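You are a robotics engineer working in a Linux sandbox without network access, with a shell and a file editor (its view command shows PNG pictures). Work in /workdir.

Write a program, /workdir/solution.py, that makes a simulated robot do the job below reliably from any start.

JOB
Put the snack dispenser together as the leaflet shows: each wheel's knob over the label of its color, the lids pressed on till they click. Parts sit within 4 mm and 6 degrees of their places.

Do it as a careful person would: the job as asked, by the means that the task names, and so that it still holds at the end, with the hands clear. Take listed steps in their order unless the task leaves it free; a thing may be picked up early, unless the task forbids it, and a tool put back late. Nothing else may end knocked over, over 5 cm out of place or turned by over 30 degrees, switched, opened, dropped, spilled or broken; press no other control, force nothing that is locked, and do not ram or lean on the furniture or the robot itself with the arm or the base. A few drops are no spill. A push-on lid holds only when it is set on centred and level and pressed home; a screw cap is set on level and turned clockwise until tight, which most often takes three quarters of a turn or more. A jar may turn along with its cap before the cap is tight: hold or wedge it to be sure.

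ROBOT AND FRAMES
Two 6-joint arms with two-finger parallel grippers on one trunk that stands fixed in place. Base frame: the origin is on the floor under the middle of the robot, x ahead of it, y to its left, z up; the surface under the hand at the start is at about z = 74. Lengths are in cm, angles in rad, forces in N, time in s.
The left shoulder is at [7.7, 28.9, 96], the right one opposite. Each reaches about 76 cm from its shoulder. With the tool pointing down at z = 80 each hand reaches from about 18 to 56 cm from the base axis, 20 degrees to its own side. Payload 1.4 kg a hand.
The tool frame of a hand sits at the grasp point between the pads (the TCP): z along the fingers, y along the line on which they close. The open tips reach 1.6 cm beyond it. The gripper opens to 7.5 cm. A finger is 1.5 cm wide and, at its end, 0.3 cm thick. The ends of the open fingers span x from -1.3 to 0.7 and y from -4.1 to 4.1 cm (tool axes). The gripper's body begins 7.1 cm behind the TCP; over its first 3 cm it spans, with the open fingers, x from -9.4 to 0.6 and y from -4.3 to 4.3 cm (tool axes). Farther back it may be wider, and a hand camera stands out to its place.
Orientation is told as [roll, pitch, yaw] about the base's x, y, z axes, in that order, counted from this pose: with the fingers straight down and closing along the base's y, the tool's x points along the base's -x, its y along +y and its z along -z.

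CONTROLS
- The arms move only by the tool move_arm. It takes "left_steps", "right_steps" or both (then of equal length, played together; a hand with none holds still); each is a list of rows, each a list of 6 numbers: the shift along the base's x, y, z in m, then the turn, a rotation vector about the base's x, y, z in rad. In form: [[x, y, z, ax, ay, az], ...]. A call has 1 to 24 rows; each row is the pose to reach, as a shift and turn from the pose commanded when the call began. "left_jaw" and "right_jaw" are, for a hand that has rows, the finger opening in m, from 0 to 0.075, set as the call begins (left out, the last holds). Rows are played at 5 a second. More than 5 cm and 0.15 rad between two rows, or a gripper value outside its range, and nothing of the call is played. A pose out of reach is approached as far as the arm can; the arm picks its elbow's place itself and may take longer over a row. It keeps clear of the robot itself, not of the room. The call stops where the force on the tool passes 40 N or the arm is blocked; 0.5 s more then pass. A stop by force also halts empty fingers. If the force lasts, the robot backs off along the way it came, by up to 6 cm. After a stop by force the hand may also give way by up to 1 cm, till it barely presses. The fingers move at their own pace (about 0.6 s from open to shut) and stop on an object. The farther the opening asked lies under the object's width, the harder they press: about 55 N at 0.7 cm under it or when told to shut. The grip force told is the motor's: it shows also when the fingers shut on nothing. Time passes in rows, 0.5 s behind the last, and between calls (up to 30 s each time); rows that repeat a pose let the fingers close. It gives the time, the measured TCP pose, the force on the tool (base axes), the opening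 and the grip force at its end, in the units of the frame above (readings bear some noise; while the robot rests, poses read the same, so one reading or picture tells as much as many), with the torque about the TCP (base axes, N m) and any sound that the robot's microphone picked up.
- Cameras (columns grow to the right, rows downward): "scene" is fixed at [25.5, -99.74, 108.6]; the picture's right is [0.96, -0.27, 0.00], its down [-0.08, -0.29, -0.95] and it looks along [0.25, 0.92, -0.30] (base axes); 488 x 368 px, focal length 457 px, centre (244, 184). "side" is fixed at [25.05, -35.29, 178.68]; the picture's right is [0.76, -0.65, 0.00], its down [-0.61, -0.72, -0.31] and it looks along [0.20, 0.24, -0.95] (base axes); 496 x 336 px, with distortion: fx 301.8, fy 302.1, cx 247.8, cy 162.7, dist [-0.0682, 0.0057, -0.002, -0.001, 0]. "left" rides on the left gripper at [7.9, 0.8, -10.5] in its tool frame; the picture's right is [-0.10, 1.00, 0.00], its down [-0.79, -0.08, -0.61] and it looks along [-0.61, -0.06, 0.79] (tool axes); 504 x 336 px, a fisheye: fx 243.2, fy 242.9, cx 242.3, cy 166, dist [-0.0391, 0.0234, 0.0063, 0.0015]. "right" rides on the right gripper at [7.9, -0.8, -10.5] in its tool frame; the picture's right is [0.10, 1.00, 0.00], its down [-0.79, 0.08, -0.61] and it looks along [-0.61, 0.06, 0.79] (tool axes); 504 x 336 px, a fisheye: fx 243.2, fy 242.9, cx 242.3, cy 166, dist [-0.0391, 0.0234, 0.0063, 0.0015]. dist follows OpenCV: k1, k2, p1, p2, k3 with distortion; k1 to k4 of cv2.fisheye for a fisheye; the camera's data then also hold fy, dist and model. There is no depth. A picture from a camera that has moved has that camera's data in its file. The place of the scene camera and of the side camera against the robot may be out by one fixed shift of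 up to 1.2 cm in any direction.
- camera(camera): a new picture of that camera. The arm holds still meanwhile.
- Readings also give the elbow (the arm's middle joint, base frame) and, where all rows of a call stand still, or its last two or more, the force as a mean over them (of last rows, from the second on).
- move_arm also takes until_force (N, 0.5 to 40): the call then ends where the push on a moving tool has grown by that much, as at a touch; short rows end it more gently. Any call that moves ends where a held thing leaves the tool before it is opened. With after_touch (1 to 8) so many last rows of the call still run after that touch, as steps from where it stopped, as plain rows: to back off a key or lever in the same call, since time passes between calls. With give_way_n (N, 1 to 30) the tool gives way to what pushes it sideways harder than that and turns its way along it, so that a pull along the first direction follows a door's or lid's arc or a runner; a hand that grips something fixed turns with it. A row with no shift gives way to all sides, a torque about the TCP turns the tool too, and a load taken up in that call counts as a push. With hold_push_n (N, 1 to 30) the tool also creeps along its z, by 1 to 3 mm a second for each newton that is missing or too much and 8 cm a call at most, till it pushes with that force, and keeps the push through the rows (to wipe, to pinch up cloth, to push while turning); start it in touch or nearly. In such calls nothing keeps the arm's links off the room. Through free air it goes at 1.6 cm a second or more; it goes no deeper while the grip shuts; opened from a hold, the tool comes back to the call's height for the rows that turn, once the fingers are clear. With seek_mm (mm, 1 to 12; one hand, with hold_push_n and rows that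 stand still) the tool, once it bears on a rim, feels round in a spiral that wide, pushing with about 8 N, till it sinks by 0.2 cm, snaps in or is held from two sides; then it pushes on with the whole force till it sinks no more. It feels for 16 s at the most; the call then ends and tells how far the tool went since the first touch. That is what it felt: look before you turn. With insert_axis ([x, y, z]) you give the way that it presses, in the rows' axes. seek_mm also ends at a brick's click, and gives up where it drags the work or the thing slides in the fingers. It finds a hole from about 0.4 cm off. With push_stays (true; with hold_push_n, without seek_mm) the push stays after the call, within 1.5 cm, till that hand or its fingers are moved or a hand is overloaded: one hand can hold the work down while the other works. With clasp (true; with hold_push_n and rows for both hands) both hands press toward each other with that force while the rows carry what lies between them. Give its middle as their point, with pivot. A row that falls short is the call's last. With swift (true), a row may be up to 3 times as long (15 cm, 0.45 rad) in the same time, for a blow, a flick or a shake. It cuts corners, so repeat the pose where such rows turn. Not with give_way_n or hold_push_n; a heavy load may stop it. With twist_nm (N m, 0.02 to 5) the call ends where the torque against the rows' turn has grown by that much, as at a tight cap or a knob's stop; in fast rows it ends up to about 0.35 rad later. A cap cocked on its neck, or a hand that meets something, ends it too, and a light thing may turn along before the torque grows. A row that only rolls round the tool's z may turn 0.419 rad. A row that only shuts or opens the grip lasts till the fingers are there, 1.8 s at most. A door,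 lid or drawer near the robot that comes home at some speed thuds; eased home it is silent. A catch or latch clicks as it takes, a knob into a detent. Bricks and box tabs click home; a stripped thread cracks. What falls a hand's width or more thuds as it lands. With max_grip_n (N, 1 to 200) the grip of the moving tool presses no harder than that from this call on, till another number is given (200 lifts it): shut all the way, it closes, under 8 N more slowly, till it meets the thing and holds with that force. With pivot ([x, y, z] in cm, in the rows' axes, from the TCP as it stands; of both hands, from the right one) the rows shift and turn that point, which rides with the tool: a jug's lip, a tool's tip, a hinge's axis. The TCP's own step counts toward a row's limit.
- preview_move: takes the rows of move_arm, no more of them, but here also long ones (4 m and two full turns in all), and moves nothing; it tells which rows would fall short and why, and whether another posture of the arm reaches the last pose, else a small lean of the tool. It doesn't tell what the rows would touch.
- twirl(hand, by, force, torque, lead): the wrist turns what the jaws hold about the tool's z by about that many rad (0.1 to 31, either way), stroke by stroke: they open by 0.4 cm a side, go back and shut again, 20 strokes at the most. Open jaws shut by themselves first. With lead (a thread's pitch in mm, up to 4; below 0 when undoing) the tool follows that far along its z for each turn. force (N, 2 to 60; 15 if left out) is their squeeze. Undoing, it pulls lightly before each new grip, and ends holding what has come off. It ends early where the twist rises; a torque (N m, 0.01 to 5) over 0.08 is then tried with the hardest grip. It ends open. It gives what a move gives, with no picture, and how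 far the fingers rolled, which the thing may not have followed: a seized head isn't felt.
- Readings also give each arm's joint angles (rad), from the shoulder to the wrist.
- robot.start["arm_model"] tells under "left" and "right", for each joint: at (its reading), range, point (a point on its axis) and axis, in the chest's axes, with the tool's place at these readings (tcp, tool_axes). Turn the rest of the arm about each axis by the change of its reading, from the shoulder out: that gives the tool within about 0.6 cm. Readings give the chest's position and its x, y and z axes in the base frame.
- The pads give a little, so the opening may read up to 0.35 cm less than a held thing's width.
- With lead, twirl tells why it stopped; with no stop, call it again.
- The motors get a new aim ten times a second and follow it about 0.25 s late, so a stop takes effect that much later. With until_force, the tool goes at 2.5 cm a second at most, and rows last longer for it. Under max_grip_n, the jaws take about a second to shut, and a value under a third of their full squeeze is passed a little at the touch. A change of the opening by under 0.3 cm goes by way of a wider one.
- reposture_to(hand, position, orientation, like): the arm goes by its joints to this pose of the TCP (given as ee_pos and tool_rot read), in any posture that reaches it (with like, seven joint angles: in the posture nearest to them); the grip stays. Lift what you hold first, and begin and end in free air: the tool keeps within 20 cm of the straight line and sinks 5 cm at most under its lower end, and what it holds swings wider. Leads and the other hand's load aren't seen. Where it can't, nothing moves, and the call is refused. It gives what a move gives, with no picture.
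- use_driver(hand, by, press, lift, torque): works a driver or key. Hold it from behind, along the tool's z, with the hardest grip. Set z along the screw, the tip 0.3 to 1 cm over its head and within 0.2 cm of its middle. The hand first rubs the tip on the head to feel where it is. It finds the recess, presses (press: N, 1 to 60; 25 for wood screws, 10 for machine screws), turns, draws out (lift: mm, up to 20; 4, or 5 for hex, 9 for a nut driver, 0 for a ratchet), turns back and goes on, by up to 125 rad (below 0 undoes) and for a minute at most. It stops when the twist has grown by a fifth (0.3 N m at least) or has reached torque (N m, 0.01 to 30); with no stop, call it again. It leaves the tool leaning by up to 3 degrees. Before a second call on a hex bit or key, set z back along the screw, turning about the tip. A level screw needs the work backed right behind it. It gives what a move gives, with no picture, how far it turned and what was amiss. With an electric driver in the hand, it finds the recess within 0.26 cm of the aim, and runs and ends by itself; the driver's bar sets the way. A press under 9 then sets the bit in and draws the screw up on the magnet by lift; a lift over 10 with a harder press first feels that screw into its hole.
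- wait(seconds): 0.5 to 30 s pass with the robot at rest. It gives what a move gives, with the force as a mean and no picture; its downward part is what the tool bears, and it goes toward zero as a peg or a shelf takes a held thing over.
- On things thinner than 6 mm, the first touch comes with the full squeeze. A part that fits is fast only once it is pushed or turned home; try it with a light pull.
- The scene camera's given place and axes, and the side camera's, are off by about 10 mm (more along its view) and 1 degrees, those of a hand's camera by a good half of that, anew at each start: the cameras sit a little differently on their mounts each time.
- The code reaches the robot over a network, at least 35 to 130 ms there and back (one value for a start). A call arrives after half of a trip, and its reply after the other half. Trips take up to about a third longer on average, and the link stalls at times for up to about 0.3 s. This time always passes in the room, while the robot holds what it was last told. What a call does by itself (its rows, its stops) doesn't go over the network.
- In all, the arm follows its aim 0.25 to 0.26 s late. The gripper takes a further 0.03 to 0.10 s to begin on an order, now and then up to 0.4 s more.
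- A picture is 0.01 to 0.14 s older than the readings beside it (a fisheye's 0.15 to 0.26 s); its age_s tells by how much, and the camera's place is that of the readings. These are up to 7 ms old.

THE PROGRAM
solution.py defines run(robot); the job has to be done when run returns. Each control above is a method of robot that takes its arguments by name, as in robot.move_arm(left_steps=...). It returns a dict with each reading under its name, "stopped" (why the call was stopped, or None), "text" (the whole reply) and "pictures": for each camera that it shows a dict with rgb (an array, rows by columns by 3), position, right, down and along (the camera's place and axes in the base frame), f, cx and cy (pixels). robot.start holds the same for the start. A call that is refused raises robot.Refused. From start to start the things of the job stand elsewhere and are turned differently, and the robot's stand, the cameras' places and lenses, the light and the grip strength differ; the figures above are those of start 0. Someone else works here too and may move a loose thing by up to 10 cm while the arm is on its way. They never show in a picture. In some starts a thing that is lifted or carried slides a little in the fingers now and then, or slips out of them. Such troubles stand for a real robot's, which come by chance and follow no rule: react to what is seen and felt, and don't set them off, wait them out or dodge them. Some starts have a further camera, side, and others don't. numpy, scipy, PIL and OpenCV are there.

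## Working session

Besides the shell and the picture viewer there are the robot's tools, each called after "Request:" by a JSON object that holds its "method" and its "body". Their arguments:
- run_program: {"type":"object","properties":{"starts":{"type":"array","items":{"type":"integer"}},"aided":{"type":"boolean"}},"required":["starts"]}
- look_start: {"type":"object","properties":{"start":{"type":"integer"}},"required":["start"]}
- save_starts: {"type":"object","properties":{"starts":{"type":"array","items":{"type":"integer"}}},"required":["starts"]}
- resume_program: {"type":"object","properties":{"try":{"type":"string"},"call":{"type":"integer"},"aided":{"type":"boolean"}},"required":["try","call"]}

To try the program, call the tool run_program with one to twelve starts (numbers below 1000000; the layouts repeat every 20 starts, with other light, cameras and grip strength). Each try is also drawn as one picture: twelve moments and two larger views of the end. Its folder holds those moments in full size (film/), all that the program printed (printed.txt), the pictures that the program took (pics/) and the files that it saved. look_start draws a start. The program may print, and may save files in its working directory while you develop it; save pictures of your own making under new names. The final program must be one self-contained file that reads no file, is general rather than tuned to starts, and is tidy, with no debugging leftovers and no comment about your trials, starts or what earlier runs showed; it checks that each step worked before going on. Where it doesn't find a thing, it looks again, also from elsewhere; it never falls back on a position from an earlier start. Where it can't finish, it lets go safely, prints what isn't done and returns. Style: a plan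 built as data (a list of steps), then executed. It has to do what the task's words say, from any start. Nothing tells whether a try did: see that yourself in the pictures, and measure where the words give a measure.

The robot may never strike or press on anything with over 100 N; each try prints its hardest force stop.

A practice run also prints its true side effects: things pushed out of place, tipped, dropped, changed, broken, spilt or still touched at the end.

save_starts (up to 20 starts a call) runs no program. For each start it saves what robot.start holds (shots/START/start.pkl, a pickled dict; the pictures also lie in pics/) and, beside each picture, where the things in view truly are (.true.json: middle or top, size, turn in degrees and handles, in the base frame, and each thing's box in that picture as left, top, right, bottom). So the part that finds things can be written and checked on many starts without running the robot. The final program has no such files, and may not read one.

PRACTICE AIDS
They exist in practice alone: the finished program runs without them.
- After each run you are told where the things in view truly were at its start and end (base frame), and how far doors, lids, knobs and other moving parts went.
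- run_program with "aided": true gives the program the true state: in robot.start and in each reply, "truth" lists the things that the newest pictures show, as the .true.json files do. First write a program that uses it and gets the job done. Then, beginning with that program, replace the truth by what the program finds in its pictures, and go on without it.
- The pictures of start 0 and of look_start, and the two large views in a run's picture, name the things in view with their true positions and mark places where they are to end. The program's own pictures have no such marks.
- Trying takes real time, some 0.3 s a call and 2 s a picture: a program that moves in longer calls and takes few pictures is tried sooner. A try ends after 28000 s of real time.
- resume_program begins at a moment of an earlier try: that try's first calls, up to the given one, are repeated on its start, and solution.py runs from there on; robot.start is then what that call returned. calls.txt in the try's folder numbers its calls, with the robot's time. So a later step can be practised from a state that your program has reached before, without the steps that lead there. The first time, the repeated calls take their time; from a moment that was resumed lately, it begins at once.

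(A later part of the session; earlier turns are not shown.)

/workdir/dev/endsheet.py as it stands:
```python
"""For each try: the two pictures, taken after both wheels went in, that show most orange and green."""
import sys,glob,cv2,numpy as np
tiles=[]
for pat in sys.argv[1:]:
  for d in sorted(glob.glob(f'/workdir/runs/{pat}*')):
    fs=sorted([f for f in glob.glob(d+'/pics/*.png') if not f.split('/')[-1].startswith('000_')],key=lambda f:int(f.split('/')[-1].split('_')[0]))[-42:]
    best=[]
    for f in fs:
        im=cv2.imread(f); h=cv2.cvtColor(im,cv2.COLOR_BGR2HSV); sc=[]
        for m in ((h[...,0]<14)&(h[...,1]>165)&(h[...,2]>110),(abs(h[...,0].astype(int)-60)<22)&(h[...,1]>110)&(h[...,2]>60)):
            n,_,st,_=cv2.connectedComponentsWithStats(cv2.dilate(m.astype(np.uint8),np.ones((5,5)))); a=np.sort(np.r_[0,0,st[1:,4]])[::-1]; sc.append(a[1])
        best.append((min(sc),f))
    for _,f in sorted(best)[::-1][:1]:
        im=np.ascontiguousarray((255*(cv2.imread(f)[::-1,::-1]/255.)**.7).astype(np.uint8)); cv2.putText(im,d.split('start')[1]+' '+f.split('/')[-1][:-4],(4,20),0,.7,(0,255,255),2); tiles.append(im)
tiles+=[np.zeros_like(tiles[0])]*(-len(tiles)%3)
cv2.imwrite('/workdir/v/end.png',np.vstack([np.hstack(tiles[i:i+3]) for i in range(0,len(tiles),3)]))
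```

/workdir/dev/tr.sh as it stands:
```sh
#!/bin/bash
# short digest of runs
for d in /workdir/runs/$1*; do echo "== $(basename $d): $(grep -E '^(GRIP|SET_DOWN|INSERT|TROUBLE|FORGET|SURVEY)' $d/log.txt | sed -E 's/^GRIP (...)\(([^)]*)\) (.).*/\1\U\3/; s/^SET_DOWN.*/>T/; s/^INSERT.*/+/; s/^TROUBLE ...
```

Request:
{"method": "run_program", "body": {"starts": [307,308,312,314], "aided": true}}

```text
start 307: the program ran to its end; ended at 1290 s after 908 calls; force stops 0; side effects: none; picture: runs/030_start307/film.png
truly, at the start (base frame, cm): dispenser foot middle [53.1, -1.6, 75.9], turned -177.0 degrees; bridge board middle [30.5, -14.1, 74.8], turned -86.0 degrees; steel leg middle [42.2, -29.1, 79.6], turned -99.0 degrees; chute middle [28.8, 22.8, 78.4], turned 149.0 degrees; orange paddle wheel middle [53.5, 14.2, 75.6], turned -12.0 degrees; clear canister middle [61.6, 28.0, 79.6], turned 107.0 degrees; steel leg middle [41.1, -36.0, 79.6], turned -99.0 degrees; chute middle [48.8, 29.6, 78.4], turned 73.0 degrees; green paddle wheel middle [31.3, 35.8, 75.9], turned -119.0 degrees; clear canister middle [42.8, 15.3, 79.6], turned 66.0 degrees; canister lid middle [56.2, -18.2, 75.3], turned -77.0 degrees; canister lid middle [30.2, -38.8, 75.3], turned -157.0 degrees; packing block middle [41.7, -32.5, 75.3], turned -99.0 degrees
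truly, at the end (base frame, cm): dispenser foot middle [41.3, 1.1, 75.9], turned 173.0 degrees; bridge board middle [41.3, 1.1, 84.9], turned 173.0 degrees; steel leg middle [52.0, -0.3, 80.8], turned -34.0 degrees; chute middle [36.7, 1.7, 87.7], turned -8.0 degrees; orange paddle wheel middle [46.2, 1.2, 88.5], turned -7.0 degrees; clear canister middle [46.0, 0.5, 96.5], turned 172.0 degrees; steel leg middle [30.6, 2.4, 80.8], turned 28.0 degrees; chute middle [46.0, 0.5, 87.7], turned -7.0 degrees; green paddle wheel middle [36.8, 2.3, 88.5], turned 172.0 degrees; clear canister middle [36.6, 1.7, 96.5], turned -8.0 degrees; canister lid middle [46.0, 0.5, 102.8], turned -8.0 degrees; canister lid middle [36.6, 1.7, 102.8], turned -7.0 degrees; packing block middle [41.6, -32.5, 75.3], turned -99.0 degrees; candy chimney middle [32.5, 81.5, 76.0], turned -90.0 degrees
Trouble: the orange wheel is no longer in the hand
Trouble: the canister is no longer in the hand
Trouble: the lid is no longer in the hand
The dispenser is assembled.

start 308: the program ran to its end; ended at 1652 s after 1117 calls; force stops 0; side effects: none; picture: runs/030_start308/film.png
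truly, at the start (base frame, cm): dispenser foot middle [55.7, 3.2, 75.9], turned -165.0 degrees; bridge board middle [33.1, -11.9, 74.8], turned 95.0 degrees; steel leg middle [47.1, -20.2, 79.6], turned -118.0 degrees; chute middle [32.2, 36.6, 78.4], turned 0.0 degrees; orange paddle wheel middle [70.0, 32.2, 75.6], turned 92.0 degrees; clear canister middle [66.5, 22.7, 79.6], turned 155.0 degrees; steel leg middle [43.8, -26.4, 79.6], turned -118.0 degrees; chute middle [50.8, 23.9, 78.4], turned 118.0 degrees; green paddle wheel middle [41.5, 17.7, 75.9], turned 79.0 degrees; clear canister middle [43.8, 37.1, 79.6], turned -7.0 degrees; canister lid middle [60.2, -27.7, 75.3], turned -24.0 degrees; canister lid middle [51.9, -44.2, 75.3], turned 71.0 degrees; packing block middle [45.5, -23.3, 75.3], turned -118.0 degrees
truly, at the end (base frame, cm): dispenser foot middle [44.2, -1.1, 75.9], turned -173.0 degrees; bridge board middle [44.3, -1.1, 84.9], turned 7.0 degrees; steel leg middle [55.0, 0.2, 80.8], turned -48.0 degrees; chute middle [39.6, -1.6, 87.7], turned -174.0 degrees; orange paddle wheel middle [48.9, 0.3, 88.5], turned -174.0 degrees; clear canister middle [49.0, -0.5, 96.5], turned -175.0 degrees; steel leg middle [33.5, -2.4, 80.8], turned -16.0 degrees; chute middle [49.0, -0.5, 87.7], turned 6.0 degrees; green paddle wheel middle [39.6, -0.6, 88.5], turned -174.0 degrees; clear canister middle [39.6, -1.6, 96.5], turned 6.0 degrees; canister lid middle [39.6, -1.6, 102.8], turned -173.0 degrees; canister lid middle [49.0, -0.5, 102.8], turned -175.0 degrees; packing block middle [45.5, -25.1, 75.3], turned -121.0 degrees
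Trouble: the green wheel is no longer in the hand
Trouble: the canister is no longer in the hand
Trouble: the canister had to be pushed clear
Trouble: the canister had to be pushed clear
Trouble: the canister is not where it was
Trouble: the lid is no longer in the hand
The dispenser is assembled.

start 312: the program ran to its end; ended at 1466 s after 1011 calls; force stops 0; side effects: none; picture: runs/030_start312/film.png
truly, at the start (base frame, cm): dispenser foot middle [47.3, -3.2, 75.9], turned -85.0 degrees; bridge board middle [31.9, -0.4, 74.8], turned -103.0 degrees; steel leg middle [52.5, -22.7, 79.6], turned -72.0 degrees; chute middle [30.8, 21.4, 78.4], turned -160.0 degrees; orange paddle wheel middle [63.8, 20.8, 75.6], turned 27.0 degrees; clear canister middle [45.5, 29.6, 79.6], turned -92.0 degrees; steel leg middle [54.6, -29.4, 79.6], turned -72.0 degrees; chute middle [40.9, 43.6, 78.4], turned 84.0 degrees; green paddle wheel middle [62.0, -5.1, 75.9], turned -89.0 degrees; clear canister middle [63.1, 33.9, 79.6], turned -37.0 degrees; canister lid middle [40.0, -21.8, 75.3], turned -2.0 degrees; canister lid middle [35.4, -36.1, 75.3], turned -170.0 degrees; packing block middle [53.6, -26.0, 75.3], turned -72.0 degrees
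truly, at the end (base frame, cm): dispenser foot middle [39.9, -2.4, 75.9], turned -75.0 degrees; bridge board middle [39.8, -2.4, 84.9], turned 105.0 degrees; steel leg middle [37.0, 8.0, 80.8], turned -27.0 degrees; chute middle [38.6, 2.2, 87.7], turned -75.0 degrees; orange paddle wheel middle [37.9, 2.1, 88.5], turned -75.0 degrees; clear canister middle [41.1, -6.9, 96.5], turned 105.0 degrees; steel leg middle [42.7, -12.8, 80.8], turned -56.0 degrees; chute middle [41.1, -6.9, 87.7], turned 105.0 degrees; green paddle wheel middle [40.2, -7.1, 88.5], turned 105.0 degrees; clear canister middle [38.6, 2.2, 96.5], turned 105.0 degrees; canister lid middle [41.1, -6.9, 102.8], turned -75.0 degrees; canister lid middle [38.6, 2.2, 102.8], turned -75.0 degrees; packing block middle [53.5, -26.1, 75.3], turned -73.0 degrees
Trouble: the green wheel is no longer in the hand
Trouble: the canister is no longer in the hand
Trouble: the lid is no longer in the hand
Trouble: a place is out of the right arm's reach
The dispenser is assembled.

start 314: the program ran to its end; ended at 1369 s after 987 calls; force stops 0; side effects: none; picture: runs/030_start314/film.png
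truly, at the start (base frame, cm): dispenser foot middle [45.6, -9.4, 75.9], turned -34.0 degrees; bridge board middle [24.2, -15.0, 74.8], turned -98.0 degrees; steel leg middle [52.5, -29.5, 79.6], turned -86.0 degrees; chute middle [29.0, 30.8, 78.4], turned 160.0 degrees; orange paddle wheel middle [50.5, 30.0, 75.6], turned -90.0 degrees; clear canister middle [52.9, 11.5, 79.6], turned -71.0 degrees; steel leg middle [52.9, -36.4, 79.6], turned -86.0 degrees; chute middle [42.1, 13.2, 78.4], turned -133.0 degrees; green paddle wheel middle [31.0, 21.3, 75.9], turned -133.0 degrees; clear canister middle [62.8, 33.0, 79.6], turned -47.0 degrees; canister lid middle [29.3, -35.3, 75.3], turned 143.0 degrees; canister lid middle [37.2, -48.0, 75.3], turned -77.0 degrees; packing block middle [52.7, -33.0, 75.3], turned -86.0 degrees
truly, at the end (base frame, cm): dispenser foot middle [39.3, -2.8, 75.9], turned -54.0 degrees; bridge board middle [39.3, -2.9, 84.9], turned -54.0 degrees; steel leg middle [33.0, 5.9, 80.8], turned -22.0 degrees; chute middle [36.6, 0.9, 87.7], turned 125.0 degrees; orange paddle wheel middle [35.8, 0.4, 88.5], turned 125.0 degrees; clear canister middle [36.6, 0.9, 96.5], turned 124.0 degrees; steel leg middle [45.6, -11.6, 80.8], turned -55.0 degrees; chute middle [42.1, -6.7, 87.7], turned -54.0 degrees; green paddle wheel middle [41.3, -7.3, 88.5], turned -54.0 degrees; clear canister middle [42.0, -6.7, 96.5], turned -54.0 degrees; canister lid middle [42.0, -6.7, 102.8], turned 125.0 degrees; canister lid middle [36.6, 0.9, 102.8], turned -56.0 degrees; packing block middle [52.5, -33.0, 75.3], turned -87.0 degrees; candy chimney middle [27.5, 81.5, 76.0], turned -90.0 degrees
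Trouble: the orange wheel is no longer in the hand
Trouble: a thing is not where it was
Trouble: a thing is not where it was
Trouble: the canister is no longer in the hand
Trouble: the lid is not where it was
Trouble: the lid is no longer in the hand
The dispenser is assembled.
```

```bash
cd /workdir; dev/tr.sh 030; python3 dev/endsheet.py 030; grep -nE 'DROPPING|TROUBLE|GONE|FORGET|STOP' runs/030_start314/log.txt | cut -c1-240; echo; grep -nE -B7 'out of the right' runs/030_start312/log.txt | cut -c1-260
```

```text
== 030_start307: S briR>T fooR legR+ legR+ briR+ chuL+ chuL+ oraL>T (forget ora(46,27,143) lose) <<the orange wheel is no longer in the hand #347>> S oraL+ greL>T greL+ canL+ (forget can(47,13,117) lose) <<the canister is no longer in the hand #569>> (forget can(61,26,-75) check) S canL+ canL>T canL+ lidR+ (forget lid(43,-18,-83) lose) <<the lid is no longer in the hand #763>> S lidR+ lidR+ 
== 030_start308: S briR>T fooL legR+ legR+ briR+ chuL+ chuL+ oraL>T oraL+ greL>T (forget gre(41,22,31) lose) <<the green wheel is no longer in the hand #421>> S greL>T greL+ canL+ (forget can(54,13,5) lose) <<the canister is no longer in the hand #565>> S (forget can(50,12,-18 LYING) shove) <<the canister had to be pushed clear #621>> S (forget can(47,10,-22 LYING) shove) <<the canister had to be pushed clear #677>> S canL>T canL+ canL <<the canister is not where it was #809>> (forget can(38,17,145 LYING) grip) S canL>T canR+ lidR+ lidR+ (forget lid(41,-5,3) lose) <<the lid is no longer in the hand #1004>> (forget blo(46,-23,62) check) S lidR+ 
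== 030_start312: S briR>T fooL fooR greL>T (forget gre(61,3,-113) lose) <<the green wheel is no longer in the hand #155>> S legR+ legR+ briL+ chuL+ chuL+ oraL>T oraR+ greL>T greL+ canL+ (forget can(58,9,119) lose) <<the canister is no longer in the hand #609>> S canL+ canL>T canL+ lidR+ (forget lid(49,-19,43) lose) <<the lid is no longer in the hand #804>> S lidR+ lidR+ <<a place is out of the right arm's reach #958>> S 
== 030_start314: S fooR fooR legR+ legR+ briL+ chuL+ chuL+ oraL+ (forget ora(50,17,-69) lose) <<the orange wheel is no longer in the hand #353>> S oraL+ greL <<a thing is not where it was #450>> S greL+ canL <<a thing is not where it was #534>> S canL+ (forget can(43,1,122) lose) <<the canister is no longer in the hand #590>> S canL+ canL>T canL+ lidR <<the lid is not where it was #773>> (forget lid(38,-47,-77) grip) S lidR+ lidR+ (forget lid(48,-21,134) lose) <<the lid is no longer in the hand #878>> S lidR+ 
324:DROPPING orange [51.65 20.54 89.96] #351
326:FORGET ora(50,17,-69) by lose [673s #352]
328:TROUBLE the orange wheel is no longer in the hand ['fit', 'g', 'insert', 'travel', 'lose'] #353
371:  LOOK 105 l close_in foo55/116 bri76/35 blo59/12! lid40/11! can56/61 can59/233 chu54/19! chu67/64 gre68/36 ora50/48 leg66/19 leg60/18 ['GONE lid']
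373:  LOOK 106 l close_in foo58/102 bri83/31 lid40/15! can47/26! can55/193 chu61/19 chu70/52 gre56/22 ora52/45[ 0.5 -1.6  0.   0.   0.  -0.2] leg60/20 ['GONE lid']
378:  LOOK 107 l lift foo58/130 bri72/34 blo67/12! lid44/17! can49/76 can59/253 chu73/37 chu67/79 gre64/25 leg64/20 ora61/32[-1.2  0.1  0.3 -2.2 -3.8  0.7] ['GONE lid']
382:  LOOK 108 l observe foo66/92 bri75/163 blo73/33 can46/85 chu73/154 chu65/141 gre59/54 leg48/19! leg64/16 ora65/34 ['GONE lid']
384:  LOOK 109 r observe bri80/21 can75/118 can55/124 chu77/101 chu72/95 ora69/40[ 2.5  0.  -2.3  0.6  1.9 -0.2] ['GONE lid']
387:  LOOK 110 l observe foo62/84 bri75/167 blo69/26 can47/90 chu72/158 chu66/140 gre62/54 leg46/20! leg59/17 ora63/33[-0.2  0.1  0.1 -0.6 -1.3  0.3] ['GONE lid']
389:  LOOK 111 r observe bri79/22 can74/119 can55/124 chu78/101 chu74/97 ora73/38[ 0.7  0.1  0.7 -0.5  1.6  0.4] ['GONE lid']
403:  LOOK 112 l insert ora64/27[-1.8 -0.   0.9 -0.1 -1.6 -0. ] ['GONE lid']
407:  LOOK 113 l insert foo71/216 bri76/162 blo72/31 can36/14! can43/50! chu70/126 chu71/106 gre57/56 ora60/42[-0.4  0.2  1.   0.   0.  -0.7] leg57/25 leg53/21! ['GONE lid']
408:  LOOK 114 r insert bri82/20 can75/118 can55/124 chu79/101 chu75/96 ora75/21 ['GONE lid']
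410:TROUBLE a thing is not where it was ['fit_all', 'fit', 'lift', 'g', 'grip'] #450
444:  LOOK 127 l close_in foo60/76 lid39/18! lid51/35 can51/30! can45/123 gre55/64 ['GONE lid']
447:  LOOK 128 l close_in foo60/59 lid41/18! lid53/35 can45/10! can47/113 gre61/60 ['GONE lid']
449:  LOOK 129 l close_in foo58/52! lid44/18! lid53/36 can36/88! gre58/55 ['GONE lid']
453:  LOOK 130 l lift foo62/69 lid39/19! lid50/36! can51/140 gre57/39[-5.  -1.   5.7 -4.1 -3.7  1.3] ['GONE lid']
457:  LOOK 131 l observe foo62/211 bri76/165 blo79/13 can57/131 can51/95 chu70/137 chu72/152 ora60/44 leg55/18! leg50/16! gre53/39 ['GONE lid']
459:  LOOK 132 r observe foo55/43! bri76/47 can62/163 can54/106 chu72/95 chu56/23 ora55/15! gre71/65[ 5.   1.  -4.9  2.2  3.2 -2.3] ['GONE lid']
462:  LOOK 133 l observe foo62/181 bri74/173 can58/118 can48/85 chu68/133 chu72/151 ora67/41 leg54/20! leg50/18! gre54/36[-0.2 -0.4 -0.4 -1.   0.2  0.8] ['GONE lid']
464:  LOOK 134 r observe foo56/43! bri74/48 can63/163 can55/105 chu72/100 chu60/22 ora58/13! gre69/62 ['GONE lid']
477:  LOOK 135 l insert gre56/29[-0.8 -0.  -0.1 -0.1 -1.7 -0. ] ['GONE lid']
481:  LOOK 136 l insert foo69/320 bri78/173 blo81/28 chu66/94 chu75/103 gre60/44 ora62/39 leg53/26! leg53/23! ['GONE lid']
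482:  LOOK 137 r insert foo54/39! bri71/38 can62/163 can57/105 chu74/116 chu67/77 gre54/30 ora71/13 ['GONE lid']
484:TROUBLE a thing is not where it was ['fit_all', 'fit', 'lift', 'g', 'grip'] #534
533:DROPPING canister [42.66  2.18 94.62] #589
535:FORGET can(43,1,122) by lose [1156s #590]
536:TROUBLE the canister is no longer in the hand ['fit', 'g', 'insert', 'travel', 'lose'] #590
698:  LOOK 198 r close_in foo69/95 blo85/44 lid24/124! lid59/105 ['GONE lid']
699:TROUBLE the lid is not where it was ['fit', 'lift', 'g', 'grip', 'close_in'] #773
702:FORGET lid(38,-47,-77) by grip [1522s #775]
788:DROPPING lid [ 45.76 -22.28  88.42] #876
790:FORGET lid(48,-21,134) by lose [1709s #877]
792:TROUBLE the lid is no longer in the hand ['fit', 'g', 'insert', 'travel', 'lose'] #878

839-   t1390 #952 r n1   at[ 41.98  -5.63 105.69] off[-1.4 -0.4 -0.5] F[3. 2. 3.] w1.99 rel[-0.2  0.1  7.5 -0.2 -0.2 -0. ] 
840-   t1392 #953 r n2   at[ 41.98  -5.66 105.15] off[-1.4 -0.5 -0.9] F[4. 3. 2.] w1.99 rel[ 0.1  0.   2.1 -0.2 -0.2 -0. ] 
841-   t1392 #954 r n1   at[ 42.01  -5.68 105.04] off[-1.2 -0.6 -1.7] F[4. 4. 3.] w1.99 rel[ 0.   0.4  1.1  0.1  0.3 -0.2] 
842-   t1393 #955 r n2   at[ 42.17  -5.67 104.83] off[ 0.7 -0.4  1.4] F[3. 4. 7.] w1.99 rel[ 0.4  2.3 -1.   0.5  0.2  0.1] ['heard: snap']
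843-  LOOK 239 r insert lid56/111[ 1.  -0.2 -0.8 -0.2 -0.7  0. ] 
844-    REL r 8 [ 0.3  1.  -0.8  1.2  0.2  0.1] est-true [-0.2  1.1 -0.5]
845-   t1396 #958 r n4 jaw3.7  at[ 42.02  -5.61 104.65] off[-0.8  0.1 -0.3] F[3. 2. 2.] w3.71 
846:TROUBLE a place is out of the right arm's reach ['insert', 'let_go', 'slide', 'aim_for', 'joints_for'] #958
```

View /workdir/v/end.png

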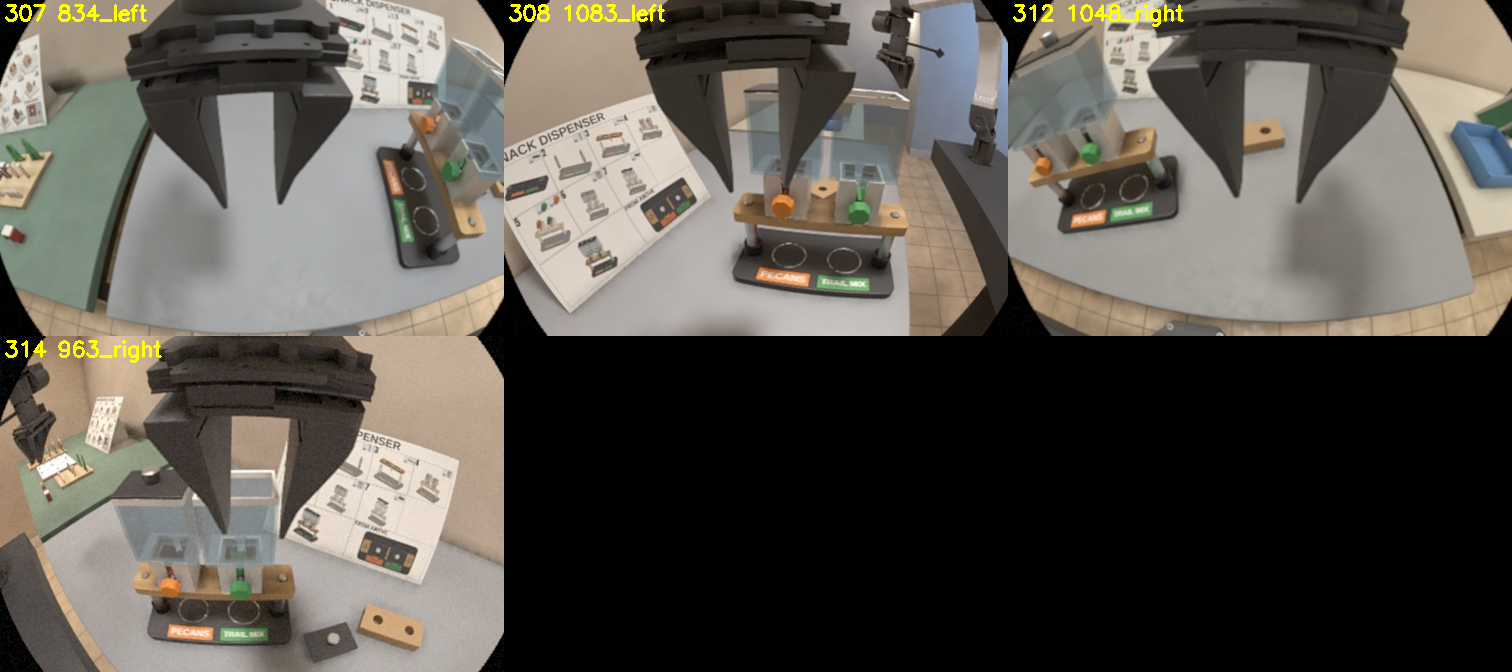

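```bash
cd /workdir/dev; ls -la src; wc -l src/*; grep -n "gone" src/*.py
```

```text
total 140
drwxr-xr-x 2 agent agent  4096 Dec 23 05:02 .
drwxr-xr-x 3 agent agent  4096 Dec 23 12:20 ..
-rw-r--r-- 1 agent agent  5395 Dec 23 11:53 1_geom.py
-rw-r--r-- 1 agent agent 12115 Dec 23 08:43 2_shapes.py
-rw-r--r-- 1 agent agent 10647 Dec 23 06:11 3_vision.py
-rw-r--r-- 1 agent agent  9837 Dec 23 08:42 4_world.py
-rw-r--r-- 1 agent agent 23069 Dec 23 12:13 5_plan.py
-rw-r--r-- 1 agent agent  5603 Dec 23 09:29 6_move.py
-rw-r--r-- 1 agent agent 12513 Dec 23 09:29 7_find.py
-rw-r--r-- 1 agent agent 33574 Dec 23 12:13 8_job.py
-rw-r--r-- 1 agent agent  1922 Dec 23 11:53 9_main.py
   174 src/1_geom.py
   289 src/2_shapes.py
   196 src/3_vision.py
   245 src/4_world.py
   424 src/5_plan.py
   117 src/6_move.py
   234 src/7_find.py
   648 src/8_job.py
    50 src/9_main.py
  2377 total
src/4_world.py:58:        self.gone = False
src/6_move.py:48:        """Notes that the load is gone, and lifts the hand off where it may have landed."""
src/7_find.py:185:            thing.gone = False
src/8_job.py:74:                thing.gone = False
src/8_job.py:77:                thing.gone |= len(tones) > 40 and likeness(tones - world.greys[hand], 'table').mean() > 0.7
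src/8_job.py:181:        if any(other.gone for other in world.things):
src/8_job.py:202:            seen = thing in self.look(hand, thing) or distance is None and not thing.gone
src/8_job.py:245:            thing.gone = True
src/8_job.py:471:        """The best way to make a swing from F, once the cleared things are gone."""
```

```bash
cd /workdir/dev; grep -n "def let_go" -A48 src/*.py; grep -n "def way_out" -A30 src/*.py
```

```text
src/8_job.py:223:    def let_go(self, hand, parent, T, spread):
src/8_job.py-224-        """Opens the hand and draws it back; the thing is then expected at T in its new parent."""
src/8_job.py-225-        world, thing = self.world, self.world.held(hand)
src/8_job.py-226-        opening, thing.grasp = thing.grasp.opening, None
src/8_job.py-227-        world.reset(thing, parent, T, spread)
src/8_job.py-228-        self.jaw(hand, opening)
src/8_job.py-229-        self.slide(hand, way_out(world.tool(hand), BACK_OFF), 0.7)
src/8_job.py-230-
src/8_job.py-231-    def set_down(self, hand, T):
src/8_job.py-232-        world, thing = self.world, self.world.held(hand)
src/8_job.py-233-        self.travel(hand, shifted(T, LIFT * UP) @ inv(thing.T))
src/8_job.py-234-        self.check_hold(hand, self.look(hand))
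src/8_job.py-235-        if self.slide(hand, shifted(T, 0.8 * UP) @ inv(thing.T), 0.5, until_force=25):
src/8_job.py-236-            self.settle(hand, shifted(T, 0.8 * UP) @ inv(thing.T), upright=0.3)
src/8_job.py-237-            self.slide(hand, shifted(T, -0.25 * UP) @ inv(thing.T), 0.25, until_force=15)
src/8_job.py-238-        self.rest(hand, T)
src/8_job.py-239-
src/8_job.py-240-    def rest(self, hand, T):
src/8_job.py-241-        """Lets go of a thing that rests on the table much as at T."""
src/8_job.py-242-        thing = self.world.held(hand)
src/8_job.py-243-        self.let_go(hand, None, twist(T, gap(self.world.where(thing), T) * [1, 1, 0, 0, 0, 1]), 4 * self.world.NUDGED)
src/8_job.py-244-        if thing not in self.look(hand, thing):
src/8_job.py-245-            thing.gone = True
src/8_job.py-246-
src/8_job.py-247-    def stroke(self, hand, thing, tools):
src/8_job.py-248-        """Goes down beside a thing with shut fingers and pushes it."""
src/8_job.py-249-        self.park(OTHER[hand])
src/8_job.py-250-        self.travel(hand, way_out(tools[0], BACK_OFF), 0)
src/8_job.py-251-        self.look(hand, thing)
src/8_job.py-252-        if self.slide(hand, tools[0], 0.5, until_force=15):
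src/8_job.py-253-            self.slide(hand, tools[1], 0.5, until_force=25)
src/8_job.py-254-            thing.T = shifted(thing.T, (self.world.tool(hand) - tools[0])[:3, 3] * [0.8, 0.8, 0])
src/8_job.py-255-        self.slide(hand, way_out(self.world.tool(hand), BACK_OFF), 0.7)
src/8_job.py-256-
src/8_job.py-257-    def free_hands(self):
src/8_job.py-258-        """Puts what the hands hold back on the table."""
src/8_job.py-259-        for hand in SIDE:
src/8_job.py-260-            thing = self.world.held(hand)
src/8_job.py-261-            if thing and thing.kind == 'foot':
src/8_job.py-262-                self.rest(hand, on_table(pose(), 0, 0, yaw_of(self.world.where(thing))))
src/8_job.py-263-            elif thing:
src/8_job.py-264-                self.check_hold(hand, [thing])
src/8_job.py-265-                self.put_back(hand, thing)
src/8_job.py-266-
src/8_job.py-267-    def withdraw(self):
src/8_job.py-268-        """Leaves the hands empty and out of the way, as far as that can be done."""
src/8_job.py-269-        for action in [self.free_hands] * 2 + [partial(self.park, hand) for hand in SIDE]:
src/8_job.py-270-            try:
src/8_job.py-271-                action()
src/5_plan.py:30:def way_out(T, distance):
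src/5_plan.py-31-    """Tool poses drawn back from a grasp, a little steeper than along the fingers."""
src/5_plan.py-32-    return shifted(T, distance * unit(0.3 * UP - T[..., :3, 2]))
src/5_plan.py-33-
src/5_plan.py-34-
src/5_plan.py-35-def grasp(point, heading, tilt, width, floor=0.0, cost=0.0, margin=1.6, roll=0):
src/5_plan.py-36-    """The tool's pose on a part, drawn back until the open fingertips are above `floor`."""
src/5_plan.py-37-    opening = min(7.5, width + margin)
src/5_plan.py-38-    T = pose(ry(roll * DEG)) @ tool_pose(point, heading * DEG, tilt * DEG)
src/5_plan.py-39-    tips = place(T, list(product((-0.7, 0.7), both(opening / 2 + 0.3), (1.6,))))
src/5_plan.py-40-    T = shifted(T, T[:3, 2] * max(0, floor - tips[:, 2].min()) / T[2, 2])
src/5_plan.py-41-    return Grasp(T, width, opening, cost + ((tilt - 15) / 45) ** 2 + (roll / 30) ** 2)
src/5_plan.py-42-
src/5_plan.py-43-
src/5_plan.py-44-def clear_of(kind, grasps):
src/5_plan.py-45-    """The grasps in which the open hand keeps off the part itself."""
src/5_plan.py-46-    part = Obstacles([(SHAPES[kind].boxes, pose())])
src/5_plan.py-47-
src/5_plan.py-48-    def clearance(g):
src/5_plan.py-49-        balls = hand_balls(round(g.opening, 1))
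src/5_plan.py-50-        tools = np.array([way_out(g.T, distance) for distance in (0, 1.2, 2.5)])
src/5_plan.py-51-        return part.clearance(place(tools, balls[:, :3]), balls[:, 3]).min()
src/5_plan.py-52-    return [g for g in grasps if clearance(g) > 0.1]
src/5_plan.py-53-
src/5_plan.py-54-
src/5_plan.py-55-def fallen_grasps(kind, rest, points, width, cost, tilts=range(-15, 61, 15), margin=1.6):
src/5_plan.py-56-    """From above, across a part that lies in one of its rests. The points are given as it lies."""
src/5_plan.py-57-    grasps = [grasp(point, heading, tilt, width, 0.35, cost + k / 2, margin)
src/5_plan.py-58-              for (k, point), heading, tilt in product(enumerate(points), (0, 180), tilts)]
src/5_plan.py-59-    return clear_of(kind, [g._replace(T=inv(RESTS[kind][rest]) @ g.T) for g in grasps])
src/5_plan.py-60-
```

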